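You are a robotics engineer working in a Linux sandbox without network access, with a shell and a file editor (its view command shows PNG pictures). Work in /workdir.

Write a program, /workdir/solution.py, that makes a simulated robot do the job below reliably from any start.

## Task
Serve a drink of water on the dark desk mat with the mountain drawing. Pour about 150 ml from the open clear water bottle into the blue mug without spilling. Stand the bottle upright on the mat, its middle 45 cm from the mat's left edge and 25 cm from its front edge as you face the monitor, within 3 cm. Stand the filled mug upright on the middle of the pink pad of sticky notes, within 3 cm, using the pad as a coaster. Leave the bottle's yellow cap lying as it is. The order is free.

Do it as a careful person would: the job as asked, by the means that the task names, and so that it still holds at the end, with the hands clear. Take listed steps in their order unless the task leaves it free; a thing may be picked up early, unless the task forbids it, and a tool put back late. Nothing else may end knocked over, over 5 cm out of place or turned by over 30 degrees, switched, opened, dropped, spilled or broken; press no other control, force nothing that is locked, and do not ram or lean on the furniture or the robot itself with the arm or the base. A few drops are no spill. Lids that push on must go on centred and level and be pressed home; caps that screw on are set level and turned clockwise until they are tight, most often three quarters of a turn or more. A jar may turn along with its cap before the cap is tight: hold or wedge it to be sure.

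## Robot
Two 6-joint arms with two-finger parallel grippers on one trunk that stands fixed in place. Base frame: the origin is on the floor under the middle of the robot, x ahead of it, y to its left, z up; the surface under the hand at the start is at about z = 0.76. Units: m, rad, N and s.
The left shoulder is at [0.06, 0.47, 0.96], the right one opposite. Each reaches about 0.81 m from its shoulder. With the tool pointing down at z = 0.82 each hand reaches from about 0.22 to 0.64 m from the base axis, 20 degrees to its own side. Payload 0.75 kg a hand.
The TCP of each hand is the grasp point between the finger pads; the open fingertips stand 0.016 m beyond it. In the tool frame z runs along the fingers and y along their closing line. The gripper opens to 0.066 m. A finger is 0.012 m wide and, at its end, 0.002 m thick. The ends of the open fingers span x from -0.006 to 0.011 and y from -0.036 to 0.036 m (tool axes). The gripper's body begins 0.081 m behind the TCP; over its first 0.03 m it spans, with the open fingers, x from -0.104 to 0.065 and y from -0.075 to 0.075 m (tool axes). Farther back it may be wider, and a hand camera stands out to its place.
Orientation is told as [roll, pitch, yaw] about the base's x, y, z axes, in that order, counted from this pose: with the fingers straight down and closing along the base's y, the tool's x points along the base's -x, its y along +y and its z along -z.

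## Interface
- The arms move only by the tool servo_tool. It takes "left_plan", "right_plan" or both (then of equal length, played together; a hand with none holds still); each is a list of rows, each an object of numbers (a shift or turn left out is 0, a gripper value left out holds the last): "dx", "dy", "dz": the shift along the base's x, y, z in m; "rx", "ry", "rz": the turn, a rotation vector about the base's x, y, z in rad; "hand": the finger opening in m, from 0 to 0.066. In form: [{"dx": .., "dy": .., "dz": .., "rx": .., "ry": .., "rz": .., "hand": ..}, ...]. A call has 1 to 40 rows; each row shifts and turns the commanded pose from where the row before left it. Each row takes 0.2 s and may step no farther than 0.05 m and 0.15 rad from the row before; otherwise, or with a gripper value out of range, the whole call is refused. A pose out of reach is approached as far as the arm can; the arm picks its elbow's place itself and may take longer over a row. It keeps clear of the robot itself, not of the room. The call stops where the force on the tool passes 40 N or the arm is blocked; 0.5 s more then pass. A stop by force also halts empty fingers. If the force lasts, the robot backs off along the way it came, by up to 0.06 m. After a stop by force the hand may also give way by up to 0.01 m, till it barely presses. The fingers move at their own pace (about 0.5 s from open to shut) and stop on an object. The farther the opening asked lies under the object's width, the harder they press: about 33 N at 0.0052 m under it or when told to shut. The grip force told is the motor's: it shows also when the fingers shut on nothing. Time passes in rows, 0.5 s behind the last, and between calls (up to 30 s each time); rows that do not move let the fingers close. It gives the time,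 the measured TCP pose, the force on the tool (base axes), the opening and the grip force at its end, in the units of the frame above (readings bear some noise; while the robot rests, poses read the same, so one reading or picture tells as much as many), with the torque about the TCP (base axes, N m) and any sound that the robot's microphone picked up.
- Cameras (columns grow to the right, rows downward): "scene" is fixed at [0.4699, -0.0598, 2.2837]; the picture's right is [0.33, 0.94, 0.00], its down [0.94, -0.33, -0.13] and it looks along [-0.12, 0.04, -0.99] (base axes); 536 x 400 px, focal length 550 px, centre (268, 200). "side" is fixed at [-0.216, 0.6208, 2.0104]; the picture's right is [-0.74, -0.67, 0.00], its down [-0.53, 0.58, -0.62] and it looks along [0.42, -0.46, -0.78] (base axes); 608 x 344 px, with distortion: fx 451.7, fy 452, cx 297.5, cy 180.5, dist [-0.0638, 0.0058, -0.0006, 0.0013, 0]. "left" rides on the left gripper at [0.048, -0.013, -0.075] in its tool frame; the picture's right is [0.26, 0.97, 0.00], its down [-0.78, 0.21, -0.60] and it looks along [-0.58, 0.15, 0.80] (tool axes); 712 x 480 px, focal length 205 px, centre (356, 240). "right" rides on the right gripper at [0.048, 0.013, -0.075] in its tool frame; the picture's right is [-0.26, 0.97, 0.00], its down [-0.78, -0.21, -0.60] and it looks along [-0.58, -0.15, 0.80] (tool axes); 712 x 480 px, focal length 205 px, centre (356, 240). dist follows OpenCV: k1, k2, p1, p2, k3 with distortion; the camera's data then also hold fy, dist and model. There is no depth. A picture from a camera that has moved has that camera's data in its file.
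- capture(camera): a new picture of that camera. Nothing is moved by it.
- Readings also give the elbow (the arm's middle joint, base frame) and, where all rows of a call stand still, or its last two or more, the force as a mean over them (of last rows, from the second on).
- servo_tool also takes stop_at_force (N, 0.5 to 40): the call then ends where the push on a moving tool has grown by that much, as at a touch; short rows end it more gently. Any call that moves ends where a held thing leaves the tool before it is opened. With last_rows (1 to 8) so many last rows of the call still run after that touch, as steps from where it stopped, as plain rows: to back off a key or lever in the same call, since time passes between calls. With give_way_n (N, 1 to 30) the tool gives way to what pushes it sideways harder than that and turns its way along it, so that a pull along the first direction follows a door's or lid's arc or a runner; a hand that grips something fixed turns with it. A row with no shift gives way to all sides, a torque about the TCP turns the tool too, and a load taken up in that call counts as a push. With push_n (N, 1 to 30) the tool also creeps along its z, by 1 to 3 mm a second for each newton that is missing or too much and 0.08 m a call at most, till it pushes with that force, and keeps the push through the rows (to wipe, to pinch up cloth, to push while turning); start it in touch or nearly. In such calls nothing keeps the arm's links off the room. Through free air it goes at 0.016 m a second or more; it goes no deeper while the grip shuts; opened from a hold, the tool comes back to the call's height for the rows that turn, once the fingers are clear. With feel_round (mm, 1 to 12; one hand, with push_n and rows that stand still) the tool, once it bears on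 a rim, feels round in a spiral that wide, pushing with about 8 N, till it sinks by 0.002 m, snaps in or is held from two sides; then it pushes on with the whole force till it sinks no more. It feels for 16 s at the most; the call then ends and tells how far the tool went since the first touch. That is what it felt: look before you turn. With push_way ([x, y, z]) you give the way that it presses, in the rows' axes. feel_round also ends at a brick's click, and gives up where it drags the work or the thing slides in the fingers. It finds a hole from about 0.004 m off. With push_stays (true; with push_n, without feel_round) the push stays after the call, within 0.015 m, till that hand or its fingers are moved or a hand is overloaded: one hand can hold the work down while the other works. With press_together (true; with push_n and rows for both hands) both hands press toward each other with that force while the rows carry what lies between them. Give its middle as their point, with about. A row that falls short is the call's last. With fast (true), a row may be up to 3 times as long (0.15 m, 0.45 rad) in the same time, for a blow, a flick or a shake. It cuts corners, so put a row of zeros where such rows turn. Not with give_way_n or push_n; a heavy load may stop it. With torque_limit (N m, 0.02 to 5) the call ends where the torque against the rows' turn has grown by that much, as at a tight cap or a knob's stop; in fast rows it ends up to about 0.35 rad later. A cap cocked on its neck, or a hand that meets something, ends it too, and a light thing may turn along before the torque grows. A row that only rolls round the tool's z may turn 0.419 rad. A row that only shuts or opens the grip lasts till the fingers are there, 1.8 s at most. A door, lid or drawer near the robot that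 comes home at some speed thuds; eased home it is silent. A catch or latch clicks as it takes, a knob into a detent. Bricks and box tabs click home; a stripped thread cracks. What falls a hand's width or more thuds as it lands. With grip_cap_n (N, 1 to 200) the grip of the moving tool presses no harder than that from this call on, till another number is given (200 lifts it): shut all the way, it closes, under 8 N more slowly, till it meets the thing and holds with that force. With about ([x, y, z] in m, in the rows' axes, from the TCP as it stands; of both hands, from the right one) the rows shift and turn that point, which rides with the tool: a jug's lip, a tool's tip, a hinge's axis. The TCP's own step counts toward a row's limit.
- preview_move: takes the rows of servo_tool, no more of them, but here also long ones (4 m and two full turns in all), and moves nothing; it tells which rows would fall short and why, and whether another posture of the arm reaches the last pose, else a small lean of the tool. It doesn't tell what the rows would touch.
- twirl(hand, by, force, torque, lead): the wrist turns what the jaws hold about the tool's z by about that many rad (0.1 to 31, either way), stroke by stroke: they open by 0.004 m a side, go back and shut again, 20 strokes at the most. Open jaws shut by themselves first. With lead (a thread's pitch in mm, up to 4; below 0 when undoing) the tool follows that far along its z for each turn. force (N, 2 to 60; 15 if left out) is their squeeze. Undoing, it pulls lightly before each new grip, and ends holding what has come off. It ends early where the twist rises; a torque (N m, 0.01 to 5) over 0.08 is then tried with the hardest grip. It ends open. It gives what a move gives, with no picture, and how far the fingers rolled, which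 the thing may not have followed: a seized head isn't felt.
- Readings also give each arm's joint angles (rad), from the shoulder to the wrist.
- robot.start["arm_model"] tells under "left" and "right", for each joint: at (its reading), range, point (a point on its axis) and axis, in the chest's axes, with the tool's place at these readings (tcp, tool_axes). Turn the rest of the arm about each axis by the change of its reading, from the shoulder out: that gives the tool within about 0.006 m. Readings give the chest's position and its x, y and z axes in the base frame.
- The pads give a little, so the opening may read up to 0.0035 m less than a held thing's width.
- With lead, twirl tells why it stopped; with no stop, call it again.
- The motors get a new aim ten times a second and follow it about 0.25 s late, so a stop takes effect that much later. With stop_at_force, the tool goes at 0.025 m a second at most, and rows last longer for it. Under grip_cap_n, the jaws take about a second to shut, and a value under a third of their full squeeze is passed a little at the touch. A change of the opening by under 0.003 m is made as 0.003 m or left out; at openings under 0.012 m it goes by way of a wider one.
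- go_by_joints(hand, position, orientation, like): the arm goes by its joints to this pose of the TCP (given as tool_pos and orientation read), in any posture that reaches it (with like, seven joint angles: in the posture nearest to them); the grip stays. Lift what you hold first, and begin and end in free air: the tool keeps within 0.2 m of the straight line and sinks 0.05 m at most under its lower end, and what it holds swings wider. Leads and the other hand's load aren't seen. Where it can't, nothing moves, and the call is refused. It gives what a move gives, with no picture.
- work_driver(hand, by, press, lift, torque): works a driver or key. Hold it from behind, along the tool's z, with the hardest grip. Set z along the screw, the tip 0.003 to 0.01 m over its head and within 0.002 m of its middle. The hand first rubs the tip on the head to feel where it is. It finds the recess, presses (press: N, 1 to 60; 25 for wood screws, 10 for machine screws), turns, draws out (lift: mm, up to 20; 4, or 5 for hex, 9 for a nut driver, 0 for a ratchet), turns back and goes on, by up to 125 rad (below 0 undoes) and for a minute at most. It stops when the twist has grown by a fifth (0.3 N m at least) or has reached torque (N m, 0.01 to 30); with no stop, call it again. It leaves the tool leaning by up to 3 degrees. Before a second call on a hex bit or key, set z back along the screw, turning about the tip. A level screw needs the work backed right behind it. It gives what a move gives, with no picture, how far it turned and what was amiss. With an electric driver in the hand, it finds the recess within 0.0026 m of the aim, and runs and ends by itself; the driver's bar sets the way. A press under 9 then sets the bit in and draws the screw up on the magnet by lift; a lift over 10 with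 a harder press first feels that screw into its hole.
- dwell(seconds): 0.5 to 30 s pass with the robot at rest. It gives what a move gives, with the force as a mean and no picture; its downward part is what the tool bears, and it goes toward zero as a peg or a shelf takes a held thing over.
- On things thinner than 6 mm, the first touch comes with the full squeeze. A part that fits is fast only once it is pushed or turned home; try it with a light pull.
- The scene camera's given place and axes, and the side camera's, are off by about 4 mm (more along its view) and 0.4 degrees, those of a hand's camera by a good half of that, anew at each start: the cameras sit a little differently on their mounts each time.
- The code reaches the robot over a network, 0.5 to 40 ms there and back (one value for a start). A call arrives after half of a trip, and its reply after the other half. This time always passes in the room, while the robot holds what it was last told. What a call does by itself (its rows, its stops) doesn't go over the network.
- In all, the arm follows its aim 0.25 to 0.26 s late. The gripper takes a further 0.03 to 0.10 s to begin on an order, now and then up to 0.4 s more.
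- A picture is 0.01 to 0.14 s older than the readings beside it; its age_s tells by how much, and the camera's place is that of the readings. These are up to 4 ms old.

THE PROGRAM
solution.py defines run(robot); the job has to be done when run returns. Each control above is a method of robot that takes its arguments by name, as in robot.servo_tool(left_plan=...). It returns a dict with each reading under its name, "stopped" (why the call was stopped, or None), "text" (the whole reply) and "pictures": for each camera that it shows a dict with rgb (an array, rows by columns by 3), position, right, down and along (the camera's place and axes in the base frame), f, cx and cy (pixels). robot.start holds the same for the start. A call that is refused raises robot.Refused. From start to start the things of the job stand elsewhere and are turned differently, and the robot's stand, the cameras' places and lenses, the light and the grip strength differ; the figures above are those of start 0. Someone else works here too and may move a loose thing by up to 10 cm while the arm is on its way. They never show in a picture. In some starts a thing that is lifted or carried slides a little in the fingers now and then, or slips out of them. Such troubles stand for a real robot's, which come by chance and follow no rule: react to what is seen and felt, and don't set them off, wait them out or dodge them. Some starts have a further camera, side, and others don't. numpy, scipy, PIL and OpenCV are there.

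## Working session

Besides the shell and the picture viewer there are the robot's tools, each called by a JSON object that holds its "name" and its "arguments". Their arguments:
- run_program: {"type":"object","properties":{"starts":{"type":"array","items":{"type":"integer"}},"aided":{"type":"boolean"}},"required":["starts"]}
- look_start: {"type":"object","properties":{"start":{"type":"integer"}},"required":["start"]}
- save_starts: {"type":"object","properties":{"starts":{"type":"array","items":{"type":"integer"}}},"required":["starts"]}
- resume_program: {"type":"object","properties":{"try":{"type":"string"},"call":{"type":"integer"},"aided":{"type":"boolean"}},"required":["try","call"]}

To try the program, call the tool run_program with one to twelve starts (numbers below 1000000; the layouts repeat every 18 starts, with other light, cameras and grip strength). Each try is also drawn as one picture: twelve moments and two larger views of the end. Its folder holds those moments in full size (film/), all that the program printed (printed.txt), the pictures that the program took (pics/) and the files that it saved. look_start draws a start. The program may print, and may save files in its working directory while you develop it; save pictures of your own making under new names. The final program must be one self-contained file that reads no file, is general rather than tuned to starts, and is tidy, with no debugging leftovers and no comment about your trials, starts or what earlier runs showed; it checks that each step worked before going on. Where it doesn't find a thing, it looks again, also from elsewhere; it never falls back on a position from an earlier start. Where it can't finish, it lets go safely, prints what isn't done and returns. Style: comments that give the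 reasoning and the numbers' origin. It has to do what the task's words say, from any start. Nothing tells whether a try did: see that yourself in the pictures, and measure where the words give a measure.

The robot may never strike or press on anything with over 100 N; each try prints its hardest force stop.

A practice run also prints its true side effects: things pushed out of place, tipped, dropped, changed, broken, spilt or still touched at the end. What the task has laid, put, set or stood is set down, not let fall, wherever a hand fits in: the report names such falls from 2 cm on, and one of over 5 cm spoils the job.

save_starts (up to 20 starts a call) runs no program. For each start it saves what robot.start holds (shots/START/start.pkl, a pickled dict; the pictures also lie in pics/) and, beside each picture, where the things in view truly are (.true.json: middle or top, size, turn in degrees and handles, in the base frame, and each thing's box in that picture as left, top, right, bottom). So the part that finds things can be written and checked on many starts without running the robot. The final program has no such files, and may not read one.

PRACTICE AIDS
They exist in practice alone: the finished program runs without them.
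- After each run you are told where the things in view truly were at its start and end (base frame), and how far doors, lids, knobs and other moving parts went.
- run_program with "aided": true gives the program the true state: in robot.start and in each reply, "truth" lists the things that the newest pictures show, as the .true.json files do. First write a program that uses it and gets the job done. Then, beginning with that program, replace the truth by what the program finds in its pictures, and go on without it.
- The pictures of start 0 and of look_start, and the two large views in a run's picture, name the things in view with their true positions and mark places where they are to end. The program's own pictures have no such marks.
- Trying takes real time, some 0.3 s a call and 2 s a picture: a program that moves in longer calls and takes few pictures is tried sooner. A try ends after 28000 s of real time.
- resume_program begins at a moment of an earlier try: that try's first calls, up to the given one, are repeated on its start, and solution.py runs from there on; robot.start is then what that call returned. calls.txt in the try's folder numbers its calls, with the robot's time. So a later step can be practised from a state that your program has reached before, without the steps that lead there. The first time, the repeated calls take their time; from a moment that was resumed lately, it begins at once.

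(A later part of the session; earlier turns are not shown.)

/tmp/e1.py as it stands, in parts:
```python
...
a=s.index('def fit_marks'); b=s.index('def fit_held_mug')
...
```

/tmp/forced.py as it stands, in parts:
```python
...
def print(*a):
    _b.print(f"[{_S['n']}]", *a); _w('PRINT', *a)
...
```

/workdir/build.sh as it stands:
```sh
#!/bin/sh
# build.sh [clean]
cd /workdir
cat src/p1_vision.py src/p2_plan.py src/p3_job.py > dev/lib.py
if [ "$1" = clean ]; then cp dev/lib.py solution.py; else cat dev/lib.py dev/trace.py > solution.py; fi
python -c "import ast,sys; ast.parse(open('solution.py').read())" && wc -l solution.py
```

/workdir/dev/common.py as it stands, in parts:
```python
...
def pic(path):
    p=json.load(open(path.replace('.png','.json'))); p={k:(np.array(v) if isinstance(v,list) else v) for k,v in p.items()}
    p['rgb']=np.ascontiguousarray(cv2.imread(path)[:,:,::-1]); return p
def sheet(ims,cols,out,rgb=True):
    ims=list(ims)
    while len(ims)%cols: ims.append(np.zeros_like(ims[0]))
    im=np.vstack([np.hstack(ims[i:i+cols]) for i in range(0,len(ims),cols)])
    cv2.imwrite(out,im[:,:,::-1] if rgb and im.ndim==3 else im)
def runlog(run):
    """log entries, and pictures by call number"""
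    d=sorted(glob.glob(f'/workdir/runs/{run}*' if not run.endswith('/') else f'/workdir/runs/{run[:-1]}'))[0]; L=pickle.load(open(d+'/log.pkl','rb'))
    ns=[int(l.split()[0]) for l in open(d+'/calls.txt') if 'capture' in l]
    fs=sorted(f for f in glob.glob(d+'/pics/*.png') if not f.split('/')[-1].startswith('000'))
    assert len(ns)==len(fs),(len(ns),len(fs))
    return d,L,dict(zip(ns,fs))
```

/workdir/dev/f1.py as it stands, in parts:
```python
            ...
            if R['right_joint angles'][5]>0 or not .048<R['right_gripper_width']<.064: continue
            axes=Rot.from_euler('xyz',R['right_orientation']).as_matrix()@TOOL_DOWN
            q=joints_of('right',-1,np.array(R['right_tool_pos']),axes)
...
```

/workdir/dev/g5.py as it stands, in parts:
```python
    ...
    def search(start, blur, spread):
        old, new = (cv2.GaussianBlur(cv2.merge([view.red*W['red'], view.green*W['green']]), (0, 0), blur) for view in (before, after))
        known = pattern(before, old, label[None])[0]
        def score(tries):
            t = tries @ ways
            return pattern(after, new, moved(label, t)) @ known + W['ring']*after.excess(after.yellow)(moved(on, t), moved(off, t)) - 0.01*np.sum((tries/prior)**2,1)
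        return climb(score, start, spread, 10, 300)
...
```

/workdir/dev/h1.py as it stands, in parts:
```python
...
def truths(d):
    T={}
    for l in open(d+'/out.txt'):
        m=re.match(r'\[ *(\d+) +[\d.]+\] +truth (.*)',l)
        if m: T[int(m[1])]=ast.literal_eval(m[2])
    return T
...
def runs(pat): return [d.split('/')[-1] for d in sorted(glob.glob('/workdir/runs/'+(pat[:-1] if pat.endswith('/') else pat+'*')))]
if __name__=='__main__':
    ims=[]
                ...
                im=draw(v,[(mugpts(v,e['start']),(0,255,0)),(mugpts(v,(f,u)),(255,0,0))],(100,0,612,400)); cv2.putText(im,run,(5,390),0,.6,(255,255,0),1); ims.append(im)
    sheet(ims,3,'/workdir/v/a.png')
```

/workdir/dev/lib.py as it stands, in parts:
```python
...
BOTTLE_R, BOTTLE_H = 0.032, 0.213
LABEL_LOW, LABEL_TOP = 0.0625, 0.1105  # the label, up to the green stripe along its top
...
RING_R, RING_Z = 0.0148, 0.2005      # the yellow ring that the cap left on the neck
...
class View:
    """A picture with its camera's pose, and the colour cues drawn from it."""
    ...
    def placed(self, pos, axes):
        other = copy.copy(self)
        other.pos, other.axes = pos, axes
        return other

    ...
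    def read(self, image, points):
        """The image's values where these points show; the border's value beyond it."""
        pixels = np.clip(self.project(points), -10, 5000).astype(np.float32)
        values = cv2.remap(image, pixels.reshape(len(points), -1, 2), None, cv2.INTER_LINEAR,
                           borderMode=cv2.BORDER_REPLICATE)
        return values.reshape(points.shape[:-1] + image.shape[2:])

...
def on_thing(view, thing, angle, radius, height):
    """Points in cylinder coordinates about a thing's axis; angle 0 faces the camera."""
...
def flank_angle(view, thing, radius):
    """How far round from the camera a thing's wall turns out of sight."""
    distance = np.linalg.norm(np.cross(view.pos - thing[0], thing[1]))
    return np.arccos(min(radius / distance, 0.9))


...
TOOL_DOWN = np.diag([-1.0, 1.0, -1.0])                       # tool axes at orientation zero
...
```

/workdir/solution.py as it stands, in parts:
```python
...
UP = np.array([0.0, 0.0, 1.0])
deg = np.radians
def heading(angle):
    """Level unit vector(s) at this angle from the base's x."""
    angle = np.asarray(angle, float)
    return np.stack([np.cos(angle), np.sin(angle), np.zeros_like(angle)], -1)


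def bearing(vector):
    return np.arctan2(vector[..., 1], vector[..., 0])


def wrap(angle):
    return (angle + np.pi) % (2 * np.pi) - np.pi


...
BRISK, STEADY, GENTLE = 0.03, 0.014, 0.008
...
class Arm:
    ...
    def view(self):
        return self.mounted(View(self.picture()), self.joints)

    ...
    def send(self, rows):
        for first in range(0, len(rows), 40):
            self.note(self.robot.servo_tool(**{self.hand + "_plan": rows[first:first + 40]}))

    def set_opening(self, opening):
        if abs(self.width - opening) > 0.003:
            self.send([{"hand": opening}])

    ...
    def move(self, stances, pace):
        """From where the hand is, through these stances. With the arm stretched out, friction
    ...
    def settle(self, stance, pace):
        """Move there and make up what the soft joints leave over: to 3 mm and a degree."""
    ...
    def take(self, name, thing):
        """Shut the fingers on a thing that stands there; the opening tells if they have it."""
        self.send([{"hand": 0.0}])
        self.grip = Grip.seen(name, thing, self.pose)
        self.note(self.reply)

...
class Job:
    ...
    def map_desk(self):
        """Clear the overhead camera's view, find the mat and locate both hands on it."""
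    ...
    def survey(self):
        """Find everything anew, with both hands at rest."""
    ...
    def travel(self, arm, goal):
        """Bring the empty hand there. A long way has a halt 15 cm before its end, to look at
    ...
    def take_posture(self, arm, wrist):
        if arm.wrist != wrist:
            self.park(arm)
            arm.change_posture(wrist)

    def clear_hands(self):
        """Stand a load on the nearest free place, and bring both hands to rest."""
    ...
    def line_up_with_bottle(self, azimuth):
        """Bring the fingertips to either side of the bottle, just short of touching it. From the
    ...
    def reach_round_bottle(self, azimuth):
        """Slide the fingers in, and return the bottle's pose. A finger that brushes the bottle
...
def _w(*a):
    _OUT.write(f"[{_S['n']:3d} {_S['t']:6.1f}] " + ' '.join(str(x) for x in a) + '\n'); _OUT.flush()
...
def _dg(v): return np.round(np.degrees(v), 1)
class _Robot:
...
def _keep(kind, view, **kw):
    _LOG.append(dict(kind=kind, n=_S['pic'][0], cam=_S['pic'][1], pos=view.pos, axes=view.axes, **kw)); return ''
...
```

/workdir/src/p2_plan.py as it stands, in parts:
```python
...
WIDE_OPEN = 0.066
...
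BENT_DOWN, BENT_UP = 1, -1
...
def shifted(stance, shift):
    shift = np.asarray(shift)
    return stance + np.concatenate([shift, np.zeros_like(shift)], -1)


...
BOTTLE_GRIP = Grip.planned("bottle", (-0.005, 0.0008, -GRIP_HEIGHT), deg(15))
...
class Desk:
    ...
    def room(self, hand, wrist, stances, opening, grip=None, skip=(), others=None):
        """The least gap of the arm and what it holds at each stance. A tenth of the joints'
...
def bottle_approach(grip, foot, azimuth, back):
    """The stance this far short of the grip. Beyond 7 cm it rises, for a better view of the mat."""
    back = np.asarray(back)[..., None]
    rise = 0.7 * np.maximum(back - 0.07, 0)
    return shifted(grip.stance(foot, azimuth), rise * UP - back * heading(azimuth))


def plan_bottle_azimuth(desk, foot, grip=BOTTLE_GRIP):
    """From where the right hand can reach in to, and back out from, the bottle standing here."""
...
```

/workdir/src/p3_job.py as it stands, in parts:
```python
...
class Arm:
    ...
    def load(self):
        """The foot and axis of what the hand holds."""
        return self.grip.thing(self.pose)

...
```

```bash
cd /workdir && cat > dev/slides.py <<'E'
import glob,re
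for f in sorted(glob.glob('/workdir/runs/*/out.txt')):
    last=None; moves=[]
    for l in open(f):
        m=re.search(r'take (\w+) width',l)
        if m: last=None; moves=[]; first=True
        m=re.search(r'^\[ *(\d+) +([\d.]+)\] +move (\w+) to \[([^]]*)\]',l)
        if m: moves.append((int(m[1]),m[2],m[4]))
        m=re.search(r'^\[ *(\d+) .*check_load (\w+) height ([\d.]+) axis\(tool\) \[([^]]*)\].*foot \[([^]]*)\] tilt ([\d.]+)',l)
        if m:
            h=float(m[3]); base=last if last is not None else (90 if m[2]=='bottle' else 78)
            if abs(h-base)>4.5: print(f.split('/')[-2],m[1],m[2],'%.0f->%.0f'%(base,h),'first' if last is None else '','footz',m[5].split()[-1],'tilt',m[6],len(moves),moves[-2:])
            last=h; moves=[]
E
python dev/slides.py; grep -l "check_load" runs/*/out.txt | wc -l; cat runs/010_start1010/printed.txt
```

```text
009_start11 23 mug 77->100  footz 775.8 tilt 8.7 2 [(20, '20.8', '391.9 319.8 879.8'), (21, '22.9', '361.2 218.  881.4')]
009_start40 164 mug 78->91 first footz 771.9 tilt 14.3 1 [(163, '187.9', '356.4 177.  871.8')]
009_start46 31 mug 78->96 first footz 767.3 tilt 1.3 1 [(30, '38.5', '329.8  91.4 870.4')]
009_start46 38 mug 96->105  footz 782.2 tilt 2.2 2 [(35, '43.7', '331.   93.5 889.2'), (36, '44.5', '331.2  93.3 889.2')]
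009_start46 230 mug 78->89 first footz 771.5 tilt 15.7 1 [(229, '267.9', '279.2  17.  869.6')]
009_start46 238 mug 89->97  footz 810. tilt 13.6 1 [(236, '277.2', ' 336.7 -117.5  891.9')]
011_start1020 44 bottle 89->100  footz 774.5 tilt 5.1 2 [(41, '76.0', '408.7  13.4 882. '), (42, '78.3', '459.8 100.4 882. ')]
011_start1023 209 mug 78->101  footz 788.3 tilt 0.9 2 [(206, '252.7', '322.6 -12.6 881.4'), (207, '255.3', ' 310.  -101.   882.7')]
011_start1025 67 bottle 90->112 first footz 764.3 tilt 0.4 1 [(66, '94.3', ' 342.4 -183.7  881.9')]
013_start1033 64 bottle 90->114 first footz 762.2 tilt 0.8 1 [(63, '84.5', ' 516.3 -106.8  882.7')]
013_start1033 119 bottle 90->95  footz 806.7 tilt 1.1 2 [(116, '173.8', '461.4 -73.6 893.5'), (117, '175.0', '431.2 -72.4 893.5')]
013_start1037 70 bottle 90->110 first footz 762.6 tilt 1.8 1 [(69, '94.2', '485.6  19.1 882.3')]
26
Setback: the bottle has slid in the fingers.
The mug holds 151 ml.
Done: the drink is served.
```

```bash
cd /workdir && cp -r src /tmp/src_v10 && grep -n "MUG_GRIPS" -A3 src/p2_plan.py | head -8 && cat > dev/collect.py <<'E'

# ======== data collection: slid and swung grips ========
def run(robot):
    global _OUT
    _OUT = open('out.txt', 'w'); r = _Robot(robot); job = Job(r)
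    rng = np.random.default_rng(int(abs(robot.start['right_tool_pos'][0]) * 1e5) + int(abs(robot.start['pictures']['scene']['position'][0]) * 1e5))
    def shot(tag):
        v = arm.view()
        _keep('held', v, tag=tag, pose=arm.pose, grip=copy.deepcopy(arm.grip), width=arm.width, bottle=desk.bottle.copy(),
              truth=[t for t in r.truth if t['name'] == 'water bottle'])
    try:
        job.map_desk(); job.clear_hands(); job.survey()
        desk, arm = job.desk, job.right
        az = plan_bottle_azimuth(desk, desk.bottle)
        if az is None: return
        job.take_posture(arm, BENT_UP)
        job.travel(arm, bottle_approach(BOTTLE_GRIP, desk.bottle, az, 0.14))
        job.line_up_with_bottle(az)
        arm.take("bottle", job.reach_round_bottle(az))
        shot('s0')
        base, grip0 = arm.stance, arm.grip
        last = rng.uniform(0.022, 0.045)
        for s in (rng.uniform(0.01, 0.02), rng.uniform(0.045, 0.06), last):
            arm.grip = None; arm.set_opening(WIDE_OPEN)
            arm.settle(shifted(base, s * UP), GENTLE)
            arm.send([{"hand": 0.0}])
            shot('slid %.0f' % (1000 * s))
        here = arm.stance
        arm.move(shifted(here, 0.06 * UP), GENTLE); shot('lifted')
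        up = arm.stance; up[5] = deg(45)
        arm.move(up, STEADY); shot('rolled')
        up[5] = here[5]; arm.move(up, STEADY); arm.settle(shifted(here, -0.001 * UP), GENTLE)
        way = heading(az + rng.choice([0, np.pi]) + rng.uniform(-0.9, 0.9))
        _w('drag', _dg(wrap(bearing(way) - az)))
        for k in range(1, 7):
            goal = shifted(here, 0.015 * k * way - 0.002 * k * UP)
            if desk.room('right', BENT_UP, goal, 0.06, skip=('bottle',)) < 0.005: break
            arm.move(goal, STEADY); shot('drag %d' % (15 * k))
    except Exception:
        _w(_tb.format_exc())
    finally:
        _pickle.dump(_LOG, open('log.pkl', 'wb'))
E
./build.sh && cat dev/collect.py >> solution.py && python -c "import solution"
```

```text
180:MUG_GRIPS = [(Grip.planned("mug", (0, side * (MUG_R + MUG_BORE) / 2, -0.078), deg(pitch)), cost)
181-             for pitch, cost in ((90, 0.0), (76, 0.007), (62, 0.015), (50, 0.04))
182-             for side in (1, -1)]
183-
--
408:        for grip, cost in MUG_GRIPS:
409-            taking, taking_off, taking_room = mug_room(desk, hand, grip, desk.mug)
410-            setting, setting_off, setting_room = mug_room(desk, hand, grip, target)
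1822 solution.py
```

{"name": "run_program", "arguments": {"starts": [1044,1045,1046,1047,1048,1049,1050,1051], "aided": true}}

```text
start 1044: the program crashed; ended at 68 s after 57 calls; force stops 0; side effects: water bottle is still touched; picture: runs/014_start1044/film.png
truly, at the start (base frame, m): water bottle middle [0.477, -0.094, 0.87], turned -170.0 degrees; mug middle [0.422, 0.262, 0.811], turned 90.0 degrees; desk mat top [0.37, -0.04, 0.763], turned -90.0 degrees; sticky notes middle [0.276, 0.046, 0.768], turned -82.0 degrees; amplifier volume knob middle [0.591, 0.232, 0.902], turned to 0.0 degrees (shut 0.0, open 270.0); mini computer middle [0.686, -0.447, 0.961], turned -91.0 degrees; speaker middle [0.728, -0.831, 1.058], turned -117.0 degrees; amplifier valve middle [0.67, 0.196, 0.966], turned -90.0 degrees; drive dock middle [0.686, -0.448, 0.894], turned -91.0 degrees; headphones middle [0.766, -0.608, 0.992], turned 4.0 degrees; media keypad middle [0.636, -0.499, 0.768], turned -89.0 degrees; monitor screen middle [0.689, 0.03, 1.184], turned to -0.0 degrees (shut 0.0, open 14.0); headphone charging cradle middle [0.766, -0.608, 0.884], turned -90.0 degrees; valve amplifier middle [0.677, 0.258, 0.906], turned -90.0 degrees; remote control middle [0.628, 0.144, 0.826], turned -90.0 degrees; desk mat middle [0.41, -0.055, 0.762], turned -90.0 degrees
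truly, at the end (base frame, m): water bottle middle [0.474, -0.169, 0.869], turned 172.0 degrees; mug middle [0.422, 0.262, 0.811], turned 90.0 degrees; desk mat top [0.37, -0.04, 0.763], turned -90.0 degrees; sticky notes middle [0.276, 0.046, 0.768], turned -82.0 degrees; headphone level knob middle [0.584, -0.266, 0.942], turned to 0.0 degrees (shut 0.0, open 270.0); desk mat middle [0.411, -0.055, 0.762], turned -90.0 degrees; remote control middle [0.628, -0.104, 0.826], turned -90.0 degrees; organiser tray middle [0.646, -0.096, 0.825], turned -90.0 degrees; watch puck middle [0.545, -0.326, 0.793], turned to 0.0 degrees (shut 0.0, open 88.0); lid middle [0.35, -0.28, 0.77], turned -90.0 degrees; audio converter middle [0.671, -0.233, 0.897], turned -90.0 degrees; headphone amplifier middle [0.67, -0.237, 0.94], turned -90.0 degrees; wireless charger middle [0.569, -0.362, 0.77], turned -89.0 degrees; monitor middle [0.708, 0.008, 0.879], turned -91.0 degrees; game controller middle [0.695, 0.008, 0.918], turned -84.0 degrees; remote control middle [0.628, 0.144, 0.826], turned -90.0 degrees
truly, parts that move: amplifier volume knob turns from 0 (shut) to 270 (open) degrees: 0 at the start, 0 to 0 on the way, 0 at the end; monitor screen turns from 0 (shut) to 14 (open) degrees: -0 at the start, -0 to -0 on the way, -0 at the end; computer power button slides from 0 (shut) to 2 (open) mm: -0 at the start, -0 to -0 on the way, -0 at the end; next track key slides from 0 (shut) to 3 (open) mm: -0 at the start, -0 to -0 on the way, -0 at the end; play key slides from 0 (shut) to 3 (open) mm: -0 at the start, -0 to -0 on the way, -0 at the end; headphone level knob turns from 0 (shut) to 270 (open) degrees: 0 at the start, 0 to 0 on the way, 0 at the end; watch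 puck turns from 0 (shut) to 88 (open) degrees: 0 at the start, 0 to 0 on the way, 0 at the end; input button slides from 0 (shut) to 2 (open) mm: -0 at the start, -0 to -0 on the way, -0 at the end
Traceback (most recent call last):
  File "solution.py", line 1864, in run
    _pickle.dump(_LOG, open('log.pkl', 'wb'))
    ~~~~~~~~~~~~^^^^^^^^^^^^^^^^^^^^^^^^^^^^^
_pickle.PicklingError: Can't pickle <class '<run_path>.Grip'>: import of module '<run_path>' failed

start 1045: the program crashed; ended at 76 s after 58 calls; force stops 0; side effects: water bottle is still touched; picture: runs/014_start1045/film.png
truly, at the start (base frame, m): water bottle middle [0.471, -0.089, 0.87], turned 41.0 degrees; mug middle [0.416, 0.06, 0.811], turned 90.0 degrees; desk mat top [0.37, -0.04, 0.763], turned -90.0 degrees; sticky notes middle [0.27, 0.002, 0.768], turned 152.0 degrees; desk mat middle [0.41, -0.055, 0.762], turned -90.0 degrees; amplifier volume knob middle [0.591, 0.232, 0.902], turned to 0.0 degrees (shut 0.0, open 270.0); speaker middle [0.728, -0.831, 1.058], turned -117.0 degrees; monitor screen middle [0.689, 0.03, 1.184], turned to -0.0 degrees (shut 0.0, open 14.0); amplifier valve middle [0.67, 0.196, 0.966], turned -90.0 degrees
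truly, at the end (base frame, m): water bottle middle [0.512, -0.092, 0.872], turned 40.0 degrees; mug middle [0.416, 0.06, 0.811], turned 90.0 degrees; desk mat top [0.37, -0.04, 0.763], turned -90.0 degrees; sticky notes middle [0.27, 0.002, 0.768], turned 152.0 degrees; remote control middle [0.628, -0.104, 0.826], turned -90.0 degrees; organiser tray middle [0.646, -0.096, 0.825], turned -90.0 degrees; desk mat middle [0.411, -0.055, 0.762], turned -90.0 degrees; headphone level knob middle [0.584, -0.266, 0.942], turned to 0.0 degrees (shut 0.0, open 270.0); audio converter middle [0.671, -0.233, 0.897], turned -90.0 degrees; monitor middle [0.708, 0.008, 0.879], turned -91.0 degrees; game controller middle [0.695, 0.008, 0.918], turned -84.0 degrees; headphone amplifier middle [0.67, -0.237, 0.94], turned -90.0 degrees; watch puck middle [0.545, -0.326, 0.793], turned to 0.0 degrees (shut 0.0, open 88.0); remote control middle [0.628, 0.144, 0.826], turned -90.0 degrees; portable drive middle [0.682, 0.128, 0.895], turned -90.0 degrees; organiser tray middle [0.647, 0.144, 0.825], turned -90.0 degrees
truly, parts that move: amplifier volume knob turns from 0 (shut) to 270 (open) degrees: 0 at the start, 0 to 0 on the way, 0 at the end; monitor screen turns from 0 (shut) to 14 (open) degrees: -0 at the start, -0 to -0 on the way, -0 at the end; computer power button slides from 0 (shut) to 2 (open) mm: -0 at the start, -0 to -0 on the way, -0 at the end; next track key slides from 0 (shut) to 3 (open) mm: -0 at the start, -0 to -0 on the way, -0 at the end; play key slides from 0 (shut) to 3 (open) mm: -0 at the start, -0 to -0 on the way, -0 at the end; previous track key slides from 0 (shut) to 3 (open) mm: -0 at the start, -0 to -0 on the way, -0 at the end; headphone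 level knob turns from 0 (shut) to 270 (open) degrees: 0 at the start, 0 to 0 on the way, 0 at the end; watch puck turns from 0 (shut) to 88 (open) degrees: 0 at the start, 0 to 0 on the way, 0 at the end
Traceback (most recent call last):
  File "solution.py", line 1864, in run
    _pickle.dump(_LOG, open('log.pkl', 'wb'))
    ~~~~~~~~~~~~^^^^^^^^^^^^^^^^^^^^^^^^^^^^^
_pickle.PicklingError: Can't pickle <class '<run_path>.Grip'>: import of module '<run_path>' failed

start 1046: the program crashed; ended at 57 s after 41 calls; force stops 0; side effects: water bottle is still touched; picture: runs/014_start1046/film.png
truly, at the start (base frame, m): water bottle middle [0.472, -0.081, 0.87], turned 12.0 degrees; mug middle [0.469, 0.087, 0.811], turned 90.0 degrees; desk mat top [0.42, 0.01, 0.763], turned -90.0 degrees; sticky notes middle [0.357, 0.04, 0.768], turned -163.0 degrees; desk mat middle [0.46, -0.005, 0.762], turned -90.0 degrees; amplifier volume knob middle [0.641, 0.282, 0.902], turned to 0.0 degrees (shut 0.0, open 270.0); amplifier valve middle [0.72, 0.246, 0.966], turned -90.0 degrees; monitor screen middle [0.739, 0.08, 1.184], turned to -0.0 degrees (shut 0.0, open 14.0); speaker middle [0.778, -0.781, 1.058], turned -117.0 degrees
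truly, at the end (base frame, m): water bottle middle [0.467, -0.082, 0.87], turned 11.0 degrees; mug middle [0.469, 0.087, 0.811], turned 90.0 degrees; desk mat top [0.42, 0.01, 0.763], turned -90.0 degrees; sticky notes middle [0.357, 0.04, 0.768], turned -163.0 degrees; headphone amplifier power switch middle [0.635, -0.167, 0.94], turned to -0.0 degrees (shut 0.0, open 34.0); desk mat middle [0.461, -0.005, 0.762], turned -90.0 degrees; headphone gain switch middle [0.635, -0.187, 0.94], turned to -0.0 degrees (shut 0.0, open 34.0); headphone level knob middle [0.634, -0.216, 0.942], turned to 0.0 degrees (shut 0.0, open 270.0); input button middle [0.641, -0.216, 0.898], slid to -0.0 (shut 0.0, open 0.002); remote control middle [0.678, -0.054, 0.826], turned -90.0 degrees; lid middle [0.4, -0.23, 0.77], turned -90.0 degrees; organiser tray middle [0.696, -0.046, 0.825], turned -90.0 degrees; headphone amplifier middle [0.72, -0.187, 0.94], turned -90.0 degrees; audio converter middle [0.721, -0.183, 0.897], turned -90.0 degrees; watch puck middle [0.595, -0.276, 0.793], turned to 0.0 degrees (shut 0.0, open 88.0); game controller middle [0.745, 0.058, 0.918], turned -84.0 degrees
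truly, parts that move: amplifier volume knob turns from 0 (shut) to 270 (open) degrees: 0 at the start, 0 to 0 on the way, 0 at the end; monitor screen turns from 0 (shut) to 14 (open) degrees: -0 at the start, -0 to -0 on the way, -0 at the end; computer power button slides from 0 (shut) to 2 (open) mm: -0 at the start, -0 to -0 on the way, -0 at the end; next track key slides from 0 (shut) to 3 (open) mm: -0 at the start, -0 to -0 on the way, -0 at the end; play key slides from 0 (shut) to 3 (open) mm: -0 at the start, -0 to -0 on the way, -0 at the end; watch puck turns from 0 (shut) to 88 (open) degrees: 0 at the start, 0 to 0 on the way, 0 at the end; headphone level knob turns from 0 (shut) to 270 (open) degrees: 0 at the start, 0 to 0 on the way, 0 at the end; previous track key slides from 0 (shut) to 3 (open) mm: -0 at the start, -0 to -0 on the way, -0 at the end
Traceback (most recent call last):
  File "solution.py", line 1864, in run
    _pickle.dump(_LOG, open('log.pkl', 'wb'))
    ~~~~~~~~~~~~^^^^^^^^^^^^^^^^^^^^^^^^^^^^^
_pickle.PicklingError: Can't pickle <class '<run_path>.Grip'>: import of module '<run_path>' failed

start 1047: the program crashed; ended at 65 s after 43 calls; force stops 0; side effects: water bottle is still touched; picture: runs/014_start1047/film.png
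truly, at the start (base frame, m): water bottle middle [0.449, -0.285, 0.87], turned -43.0 degrees; mug middle [0.422, 0.116, 0.811], turned 90.0 degrees; desk mat top [0.37, -0.14, 0.763], turned -90.0 degrees; sticky notes middle [0.309, -0.098, 0.768], turned 43.0 degrees; desk mat middle [0.411, -0.154, 0.762], turned -90.0 degrees; headphone level knob middle [0.584, -0.366, 0.942], turned to 0.0 degrees (shut 0.0, open 270.0); lid middle [0.35, -0.38, 0.77], turned -90.0 degrees; amplifier volume knob middle [0.591, 0.132, 0.902], turned to 0.0 degrees (shut 0.0, open 270.0); remote control middle [0.628, -0.204, 0.826], turned -90.0 degrees; amplifier valve middle [0.67, 0.096, 0.966], turned -90.0 degrees; monitor screen middle [0.689, -0.07, 1.184], turned to -0.0 degrees (shut 0.0, open 14.0); headphone amplifier middle [0.67, -0.336, 0.94], turned -90.0 degrees; organiser tray middle [0.646, -0.196, 0.825], turned -90.0 degrees; audio converter middle [0.671, -0.333, 0.897], turned -90.0 degrees; remote control middle [0.628, 0.044, 0.826], turned -90.0 degrees; game controller middle [0.695, -0.092, 0.918], turned -84.0 degrees
truly, at the end (base frame, m): water bottle middle [0.469, -0.282, 0.871], turned -42.0 degrees; mug middle [0.422, 0.116, 0.811], turned 90.0 degrees; desk mat top [0.37, -0.14, 0.763], turned -90.0 degrees; sticky notes middle [0.309, -0.098, 0.768], turned 43.0 degrees; headphone level knob middle [0.584, -0.366, 0.942], turned to 0.0 degrees (shut 0.0, open 270.0); remote control middle [0.628, -0.204, 0.826], turned -90.0 degrees; watch puck middle [0.545, -0.426, 0.793], turned to 0.0 degrees (shut 0.0, open 88.0); lid middle [0.35, -0.38, 0.77], turned -90.0 degrees; desk mat middle [0.411, -0.154, 0.762], turned -90.0 degrees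; audio converter middle [0.671, -0.333, 0.897], turned -90.0 degrees; headphone amplifier middle [0.67, -0.336, 0.94], turned -90.0 degrees; organiser tray middle [0.646, -0.196, 0.825], turned -90.0 degrees; mute button middle [0.627, -0.117, 0.837], slid to -0.0 (shut 0.0, open 0.002); wireless charger middle [0.569, -0.462, 0.77], turned -89.0 degrees; game controller middle [0.695, -0.092, 0.918], turned -84.0 degrees; monitor middle [0.708, -0.092, 0.879], turned -91.0 degrees
truly, parts that move: headphone level knob turns from 0 (shut) to 270 (open) degrees: 0 at the start, 0 to 0 on the way, 0 at the end; amplifier volume knob turns from 0 (shut) to 270 (open) degrees: 0 at the start, 0 to 0 on the way, 0 at the end; monitor screen turns from 0 (shut) to 14 (open) degrees: -0 at the start, -0 to -0 on the way, -0 at the end; watch puck turns from 0 (shut) to 88 (open) degrees: 0 at the start, 0 to 0 on the way, 0 at the end; computer power button slides from 0 (shut) to 2 (open) mm: -0 at the start, -0 to -0 on the way, -0 at the end; play key slides from 0 (shut) to 3 (open) mm: -0 at the start, -0 to -0 on the way, -0 at the end; previous track key slides from 0 (shut) to 3 (open) mm: -0 at the start, -0 to -0 on the way, -0 at the end; next track key slides from 0 (shut) to 3 (open) mm: -0 at the start, -0 to -0 on the way, -0 at the end
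Traceback (most recent call last):
  File "solution.py", line 1864, in run
    _pickle.dump(_LOG, open('log.pkl', 'wb'))
    ~~~~~~~~~~~~^^^^^^^^^^^^^^^^^^^^^^^^^^^^^
_pickle.PicklingError: Can't pickle <class '<run_path>.Grip'>: import of module '<run_path>' failed

start 1048: the program crashed; ended at 78 s after 61 calls; force stops 0; side effects: water bottle tipped; water bottle is still touched; water bottle does not stay where it was left; picture: runs/014_start1048/film.png
truly, at the start (base frame, m): water bottle middle [0.331, -0.184, 0.87], turned 122.0 degrees; mug middle [0.396, 0.203, 0.811], turned 90.0 degrees; desk mat top [0.37, -0.04, 0.763], turned -90.0 degrees; sticky notes middle [0.347, -0.081, 0.768], turned -83.0 degrees; desk mat middle [0.411, -0.054, 0.762], turned -90.0 degrees; lid middle [0.35, -0.28, 0.77], turned -90.0 degrees; headphone level knob middle [0.584, -0.266, 0.942], turned to 0.0 degrees (shut 0.0, open 270.0); amplifier volume knob middle [0.591, 0.232, 0.902], turned to 0.0 degrees (shut 0.0, open 270.0); amplifier gain switch middle [0.593, 0.278, 0.899], turned to -0.0 degrees (shut 0.0, open 34.0); amplifier power switch middle [0.593, 0.3, 0.899], turned to -0.0 degrees (shut 0.0, open 34.0); amplifier valve middle [0.67, 0.196, 0.966], turned -90.0 degrees; remote control middle [0.628, -0.104, 0.826], turned -90.0 degrees; remote control middle [0.628, 0.144, 0.826], turned -90.0 degrees; headphone amplifier middle [0.67, -0.236, 0.94], turned -90.0 degrees; monitor screen middle [0.689, 0.03, 1.184], turned to -0.0 degrees (shut 0.0, open 14.0); watch puck middle [0.545, -0.326, 0.793], turned to 0.0 degrees (shut 0.0, open 88.0)
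truly, at the end (base frame, m): water bottle middle [0.269, -0.242, 0.861], turned 124.0 degrees; mug middle [0.396, 0.203, 0.811], turned 90.0 degrees; desk mat top [0.37, -0.04, 0.763], turned -90.0 degrees; sticky notes middle [0.347, -0.081, 0.768], turned -83.0 degrees; lid middle [0.35, -0.28, 0.77], turned -90.0 degrees; desk mat middle [0.41, -0.054, 0.762], turned -90.0 degrees; watch puck middle [0.545, -0.326, 0.793], turned to 0.0 degrees (shut 0.0, open 88.0); headphone level knob middle [0.584, -0.266, 0.942], turned to 0.0 degrees (shut 0.0, open 270.0); wireless charger middle [0.569, -0.362, 0.77], turned -89.0 degrees; remote control middle [0.628, -0.104, 0.826], turned -90.0 degrees; audio converter middle [0.671, -0.233, 0.897], turned -90.0 degrees; headphone amplifier middle [0.67, -0.236, 0.94], turned -90.0 degrees; organiser tray middle [0.646, -0.096, 0.825], turned -90.0 degrees; usb plug middle [0.631, -0.058, 0.763], turned -76.0 degrees
truly, parts that move: headphone level knob turns from 0 (shut) to 270 (open) degrees: 0 at the start, 0 to 0 on the way, 0 at the end; amplifier volume knob turns from 0 (shut) to 270 (open) degrees: 0 at the start, 0 to 0 on the way, 0 at the end; amplifier gain switch turns from 0 (shut) to 34 (open) degrees: -0 at the start, -0 to -0 on the way, -0 at the end; amplifier power switch turns from 0 (shut) to 34 (open) degrees: -0 at the start, -0 to -0 on the way, -0 at the end; monitor screen turns from 0 (shut) to 14 (open) degrees: -0 at the start, -0 to -0 on the way, -0 at the end; watch puck turns from 0 (shut) to 88 (open) degrees: 0 at the start, 0 to 0 on the way, 0 at the end; computer power button slides from 0 (shut) to 2 (open) mm: -0 at the start, -0 to -0 on the way, -0 at the end; next track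 key slides from 0 (shut) to 3 (open) mm: -0 at the start, -0 to -0 on the way, -0 at the end
Traceback (most recent call last):
  File "solution.py", line 1864, in run
    _pickle.dump(_LOG, open('log.pkl', 'wb'))
    ~~~~~~~~~~~~^^^^^^^^^^^^^^^^^^^^^^^^^^^^^
_pickle.PicklingError: Can't pickle <class '<run_path>.Grip'>: import of module '<run_path>' failed

start 1049: the program crashed; ended at 71 s after 56 calls; force stops 0; side effects: water bottle tipped; water bottle is still touched; picture: runs/014_start1049/film.png
truly, at the start (base frame, m): water bottle middle [0.447, -0.249, 0.87], turned 123.0 degrees; mug middle [0.433, 0.039, 0.811], turned 90.0 degrees; desk mat top [0.37, -0.14, 0.763], turned -90.0 degrees; sticky notes middle [0.271, -0.089, 0.768], turned 48.0 degrees; headphone level knob middle [0.584, -0.366, 0.942], turned to 0.0 degrees (shut 0.0, open 270.0); desk mat middle [0.411, -0.154, 0.762], turned -90.0 degrees; lid middle [0.35, -0.38, 0.77], turned -90.0 degrees; input button middle [0.592, -0.366, 0.898], slid to -0.0 (shut 0.0, open 0.002); amplifier volume knob middle [0.591, 0.132, 0.902], turned to 0.0 degrees (shut 0.0, open 270.0); headphone amplifier middle [0.67, -0.336, 0.94], turned -90.0 degrees; remote control middle [0.628, -0.204, 0.826], turned -90.0 degrees; audio converter middle [0.671, -0.333, 0.897], turned -90.0 degrees; watch puck middle [0.545, -0.426, 0.793], turned to 0.0 degrees (shut 0.0, open 88.0); organiser tray middle [0.646, -0.196, 0.825], turned -90.0 degrees; amplifier valve middle [0.67, 0.096, 0.966], turned -90.0 degrees; monitor screen middle [0.689, -0.07, 1.184], turned to -0.0 degrees (shut 0.0, open 14.0)
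truly, at the end (base frame, m): water bottle middle [0.517, -0.203, 0.863], turned 119.0 degrees; mug middle [0.433, 0.039, 0.811], turned 90.0 degrees; desk mat top [0.37, -0.14, 0.763], turned -90.0 degrees; sticky notes middle [0.271, -0.089, 0.768], turned 48.0 degrees; organiser tray middle [0.646, -0.196, 0.825], turned -90.0 degrees; desk mat middle [0.41, -0.154, 0.762], turned -90.0 degrees; headphone gain switch middle [0.585, -0.337, 0.94], turned to -0.0 degrees (shut 0.0, open 34.0); headphone level knob middle [0.584, -0.366, 0.942], turned to 0.0 degrees (shut 0.0, open 270.0); audio converter middle [0.671, -0.333, 0.897], turned -90.0 degrees; monitor middle [0.708, -0.092, 0.879], turned -91.0 degrees; headphone amplifier middle [0.67, -0.336, 0.94], turned -90.0 degrees; game controller middle [0.695, -0.092, 0.918], turned -84.0 degrees; watch puck middle [0.545, -0.426, 0.793], turned to 0.0 degrees (shut 0.0, open 88.0); grey controller pairing button middle [0.729, -0.089, 0.934], slid to -0.0 (shut 0.0, open 0.002); remote control middle [0.628, 0.044, 0.826], turned -90.0 degrees; lid middle [0.35, -0.38, 0.77], turned -90.0 degrees
truly, parts that move: headphone level knob turns from 0 (shut) to 270 (open) degrees: 0 at the start, 0 to 0 on the way, 0 at the end; input button slides from 0 (shut) to 2 (open) mm: -0 at the start, -0 to -0 on the way, -0 at the end; amplifier volume knob turns from 0 (shut) to 270 (open) degrees: 0 at the start, 0 to 0 on the way, 0 at the end; watch puck turns from 0 (shut) to 88 (open) degrees: 0 at the start, 0 to 0 on the way, 0 at the end; monitor screen turns from 0 (shut) to 14 (open) degrees: -0 at the start, -0 to -0 on the way, -0 at the end; computer power button slides from 0 (shut) to 2 (open) mm: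 -0 at the start, -0 to -0 on the way, -0 at the end; play key slides from 0 (shut) to 3 (open) mm: -0 at the start, -0 to -0 on the way, -0 at the end; previous track key slides from 0 (shut) to 3 (open) mm: -0 at the start, -0 to -0 on the way, -0 at the end
Traceback (most recent call last):
  File "solution.py", line 1864, in run
    _pickle.dump(_LOG, open('log.pkl', 'wb'))
    ~~~~~~~~~~~~^^^^^^^^^^^^^^^^^^^^^^^^^^^^^
_pickle.PicklingError: Can't pickle <class '<run_path>.Grip'>: import of module '<run_path>' failed

start 1050: the program crashed; ended at 73 s after 59 calls; force stops 0; side effects: water bottle tipped; water bottle is still touched; picture: runs/014_start1050/film.png
truly, at the start (base frame, m): water bottle middle [0.477, -0.164, 0.87], turned 119.0 degrees; mug middle [0.405, 0.204, 0.811], turned 90.0 degrees; desk mat top [0.37, -0.04, 0.763], turned -90.0 degrees; sticky notes middle [0.255, -0.085, 0.768], turned -20.0 degrees; amplifier volume knob middle [0.591, 0.232, 0.902], turned to 0.0 degrees (shut 0.0, open 270.0); desk mat middle [0.411, -0.054, 0.762], turned -90.0 degrees; lid middle [0.35, -0.28, 0.77], turned -90.0 degrees; headphone level knob middle [0.584, -0.266, 0.942], turned to 0.0 degrees (shut 0.0, open 270.0); amplifier valve middle [0.67, 0.196, 0.966], turned -90.0 degrees; remote control middle [0.628, 0.144, 0.826], turned -90.0 degrees; valve amplifier middle [0.677, 0.258, 0.906], turned -90.0 degrees; portable drive middle [0.682, 0.129, 0.895], turned -90.0 degrees; organiser tray middle [0.646, 0.144, 0.825], turned -90.0 degrees; remote control middle [0.628, -0.104, 0.826], turned -90.0 degrees; monitor screen middle [0.689, 0.03, 1.184], turned to -0.0 degrees (shut 0.0, open 14.0); headphone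 amplifier middle [0.67, -0.236, 0.94], turned -90.0 degrees
truly, at the end (base frame, m): water bottle middle [0.391, -0.179, 0.86], turned 115.0 degrees; mug middle [0.405, 0.204, 0.811], turned 90.0 degrees; desk mat top [0.37, -0.04, 0.763], turned -90.0 degrees; sticky notes middle [0.255, -0.085, 0.768], turned -20.0 degrees; lid middle [0.35, -0.28, 0.77], turned -90.0 degrees; desk mat middle [0.41, -0.054, 0.762], turned -90.0 degrees; headphone level knob middle [0.584, -0.266, 0.942], turned to 0.0 degrees (shut 0.0, open 270.0); watch puck middle [0.545, -0.326, 0.793], turned to 0.0 degrees (shut 0.0, open 88.0); remote control middle [0.628, -0.104, 0.826], turned -90.0 degrees; wireless charger middle [0.569, -0.362, 0.77], turned -89.0 degrees; organiser tray middle [0.646, -0.096, 0.825], turned -90.0 degrees; audio converter middle [0.671, -0.233, 0.897], turned -90.0 degrees; headphone amplifier middle [0.67, -0.236, 0.94], turned -90.0 degrees; monitor middle [0.708, 0.008, 0.879], turned -91.0 degrees; game controller middle [0.695, 0.008, 0.918], turned -84.0 degrees; remote control middle [0.628, 0.144, 0.826], turned -90.0 degrees
truly, parts that move: amplifier volume knob turns from 0 (shut) to 270 (open) degrees: 0 at the start, 0 to 0 on the way, 0 at the end; headphone level knob turns from 0 (shut) to 270 (open) degrees: 0 at the start, 0 to 0 on the way, 0 at the end; monitor screen turns from 0 (shut) to 14 (open) degrees: -0 at the start, -0 to -0 on the way, -0 at the end; watch puck turns from 0 (shut) to 88 (open) degrees: 0 at the start, 0 to 0 on the way, 0 at the end; computer power button slides from 0 (shut) to 2 (open) mm: -0 at the start, -0 to -0 on the way, -0 at the end; play key slides from 0 (shut) to 3 (open) mm: -0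 at the start, -0 to -0 on the way, -0 at the end; previous track key slides from 0 (shut) to 3 (open) mm: -0 at the start, -0 to -0 on the way, -0 at the end; input button slides from 0 (shut) to 2 (open) mm: -0 at the start, -0 to -0 on the way, -0 at the end
Traceback (most recent call last):
  File "solution.py", line 1864, in run
    _pickle.dump(_LOG, open('log.pkl', 'wb'))
    ~~~~~~~~~~~~^^^^^^^^^^^^^^^^^^^^^^^^^^^^^
_pickle.PicklingError: Can't pickle <class '<run_path>.Grip'>: import of module '<run_path>' failed

start 1051: the program crashed; ended at 68 s after 51 calls; force stops 0; side effects: water bottle is still touched; picture: runs/014_start1051/film.png
truly, at the start (base frame, m): water bottle middle [0.513, -0.109, 0.87], turned 20.0 degrees; mug middle [0.331, 0.159, 0.811], turned 90.0 degrees; desk mat top [0.37, 0.06, 0.763], turned -90.0 degrees; sticky notes middle [0.297, -0.006, 0.768], turned -79.0 degrees; desk mat middle [0.411, 0.045, 0.762], turned -90.0 degrees; amplifier volume knob middle [0.591, 0.332, 0.902], turned to 0.0 degrees (shut 0.0, open 270.0); speaker middle [0.728, -0.731, 1.058], turned -117.0 degrees; monitor screen middle [0.689, 0.13, 1.184], turned to -0.0 degrees (shut 0.0, open 14.0); amplifier valve middle [0.67, 0.296, 0.966], turned -90.0 degrees; headphone amplifier power switch middle [0.585, -0.117, 0.94], turned to -0.0 degrees (shut 0.0, open 34.0); remote control middle [0.628, 0.244, 0.826], turned -90.0 degrees; portable drive middle [0.682, 0.228, 0.895], turned -90.0 degrees; game controller middle [0.695, 0.108, 0.918], turned -84.0 degrees; remote control middle [0.628, -0.004, 0.826], turned -90.0 degrees; organiser tray middle [0.647, 0.244, 0.825], turned -90.0 degrees; headphone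 level knob middle [0.584, -0.166, 0.942], turned to 0.0 degrees (shut 0.0, open 270.0)
truly, at the end (base frame, m): water bottle middle [0.519, -0.105, 0.871], turned 18.0 degrees; mug middle [0.331, 0.159, 0.811], turned 90.0 degrees; desk mat top [0.37, 0.06, 0.763], turned -90.0 degrees; sticky notes middle [0.297, -0.006, 0.768], turned -79.0 degrees; input button middle [0.591, -0.166, 0.898], slid to -0.0 (shut 0.0, open 0.002); headphone level knob middle [0.584, -0.166, 0.942], turned to 0.0 degrees (shut 0.0, open 270.0); audio converter middle [0.671, -0.133, 0.897], turned -90.0 degrees; remote control middle [0.628, -0.004, 0.826], turned -90.0 degrees; headphone amplifier middle [0.67, -0.137, 0.94], turned -90.0 degrees; watch puck middle [0.545, -0.226, 0.793], turned to 0.0 degrees (shut 0.0, open 88.0); organiser tray middle [0.647, 0.004, 0.825], turned -90.0 degrees; wireless charger middle [0.569, -0.262, 0.77], turned -89.0 degrees; mute button middle [0.627, 0.083, 0.837], slid to -0.0 (shut 0.0, open 0.002); usb plug middle [0.631, 0.042, 0.763], turned -76.0 degrees; desk mat middle [0.411, 0.045, 0.762], turned -90.0 degrees; lid middle [0.35, -0.18, 0.77], turned -90.0 degrees
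truly, parts that move: amplifier volume knob turns from 0 (shut) to 270 (open) degrees: 0 at the start, 0 to 0 on the way, 0 at the end; monitor screen turns from 0 (shut) to 14 (open) degrees: -0 at the start, -0 to -0 on the way, -0 at the end; headphone amplifier power switch turns from 0 (shut) to 34 (open) degrees: -0 at the start, -0 to -0 on the way, -0 at the end; headphone level knob turns from 0 (shut) to 270 (open) degrees: 0 at the start, 0 to 0 on the way, 0 at the end; next track key slides from 0 (shut) to 3 (open) mm: -0 at the start, -0 to -0 on the way, -0 at the end; play key slides from 0 (shut) to 3 (open) mm: -0 at the start, -0 to -0 on the way, -0 at the end; previous track key slides from 0 (shut) to 3 (open) mm: -0 at the start, -0 to -0 on the way, -0 at the end; watch puck turns from 0 (shut) to 88 (open) degrees: 0 at the start, 0 to 0 on the way, 0 at the end
Traceback (most recent call last):
  File "solution.py", line 1864, in run
    _pickle.dump(_LOG, open('log.pkl', 'wb'))
    ~~~~~~~~~~~~^^^^^^^^^^^^^^^^^^^^^^^^^^^^^
_pickle.PicklingError: Can't pickle <class '<run_path>.Grip'>: import of module '<run_path>' failed
```

```bash
cd /workdir && cat > dev/held.py <<'E'
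"""pictures of the held bottle, in the tool frame"""
from h1 import *
def pics_by_call(d):
    ns=[int(l.split()[0]) for l in open(d+'/calls.txt') if 'capture' in l]
    fs=sorted(f for f in glob.glob(d+'/pics/*.png') if not f.split('/')[-1].startswith('000'))
    return dict(zip(ns,fs))
AX=Rot.from_matrix(np.array([[-0.26,0.97,0],[-0.78,-0.21,-0.60],[-0.58,-0.15,0.80]]).T).as_matrix()
def nums(s): return np.array([float(x) for x in s.split()])
def held_set(pat):
    out=[]
    for run in runs(pat):
        d='/workdir/runs/'+run; P=pics_by_call(d); T=truths(d); txt=open(d+'/out.txt').read()
        m=re.search(r'find_camera right \[([^]]*)\]',txt)
        if not m: continue
        cam=nums(m[1])/1000
        take=re.search(r'\[ *(\d+) +[\d.]+\] +take right width ([\d.]+) foot\(tool\) \[([^]]*)\]',txt)
        if run.startswith('014'):
            if not take: continue
            ns=[n for n in P if n>int(take[1])]
        else: ns=[int(x) for x in re.findall(r'\[ *(\d+) +[\d.]+\] +check_load bottle',txt)]
        for n in ns:
            if 'right' in P[n]: out.append(dict(run=run,n=n,f=P[n],cam=cam,truth=T.get(n,{}).get('water bottle')))
    return out
_c={}
def tool_view(e):
    p=pic(e['f']); v=View(p)
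    if e['run'] not in _c:
        d='/workdir/runs/'+e['run']
        _c[e['run']]=AXR
    up=AXR@v.axes.T@UP   # world up in the tool frame, as read
    return v.placed(e['cam'],AXR),up
st=load(0); _v=View(st['pictures']['right']); _ax=Rot.from_euler('xyz',st['right_orientation']).as_matrix()@TOOL_DOWN
AXR=_ax.T@_v.axes
def bpts(v,b):
    fl=flank_angle(v,b,BOTTLE_R); a=np.linspace(-fl,fl,25)
    return np.vstack([on_thing(v,b,a,BOTTLE_R,[[LABEL_LOW],[LABEL_TOP]]),on_thing(v,b,[[-fl],[fl]],BOTTLE_R,np.linspace(LABEL_LOW,LABEL_TOP,8)),on_thing(v,b,np.linspace(0,6.28,20),RING_R,RING_Z)])
if __name__=='__main__':
    S=held_set('014'); print(len(S)); print(AXR.T.round(3)*100)
    for r in sorted({e['run'] for e in S}): print(r,[(e['n'],e['truth'] and e['truth'][1]) for e in S if e['run']==r], re.findall('drag .*',open('/workdir/runs/'+r+'/out.txt').read()))
    ims=[]
    for e in [e for e in S if e['run'][-4:] in sys.argv[1:]]:
        im=pic(e['f'])['rgb']; im=(255*(im/255.)**.7).astype(np.uint8)[:,130:600]; im=cv2.resize(im,None,fx=.55,fy=.55,interpolation=cv2.INTER_AREA); cv2.putText(im,f"{e['run'][-2:]} {e['n']} {e['truth'] and e['truth'][1]}",(5,20),0,.6,(255,255,0),2); ims.append(im)
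    sheet(ims,6,'/workdir/v/a.png')
E
cd dev && python held.py 1048 1049
```

```text
74
[[-25.6  96.7   0.1]
 [-77.5 -20.4 -59.8]
 [-57.8 -15.4  80.1]]
014_start1044 [(25, 0), (30, 0), (34, 0), (38, 0), (40, 1), (42, 43), (47, 3), (49, 4), (51, 5), (53, 10), (55, 17), (57, 24)] ['drag -134.9']
014_start1045 [(32, 0), (37, 1), (41, 0), (45, 0), (47, 0), (49, 44), (54, 4), (56, 7), (58, 12)] ['drag -51.4']
014_start1046 [(25, 0), (30, 0), (35, 0), (40, 1)] []
014_start1047 [(25, 1), (29, 0), (33, 1), (37, 0), (39, 2), (41, 42)] []
014_start1048 [(31, 0), (35, 0), (39, 0), (43, 0), (45, 1), (47, 44), (51, 5), (53, 12), (55, 19), (57, 26), (59, 35), (61, 41)] ['drag 149.1']
014_start1049 [(25, 0), (29, 1), (33, 0), (37, 0), (39, 1), (41, 45), (46, 7), (48, 15), (50, 21), (52, 26), (54, 32), (56, 38)] ['drag 19.6']
014_start1050 [(27, 0), (32, 0), (36, 0), (40, 0), (42, 1), (44, 44), (49, 6), (51, 15), (53, 22), (55, 29), (57, 38), (59, 42)] ['drag 161.5']
014_start1051 [(27, 1), (32, 1), (36, 1), (40, 0), (42, 3), (44, 43), (51, 4)] ['drag 13.3']
```

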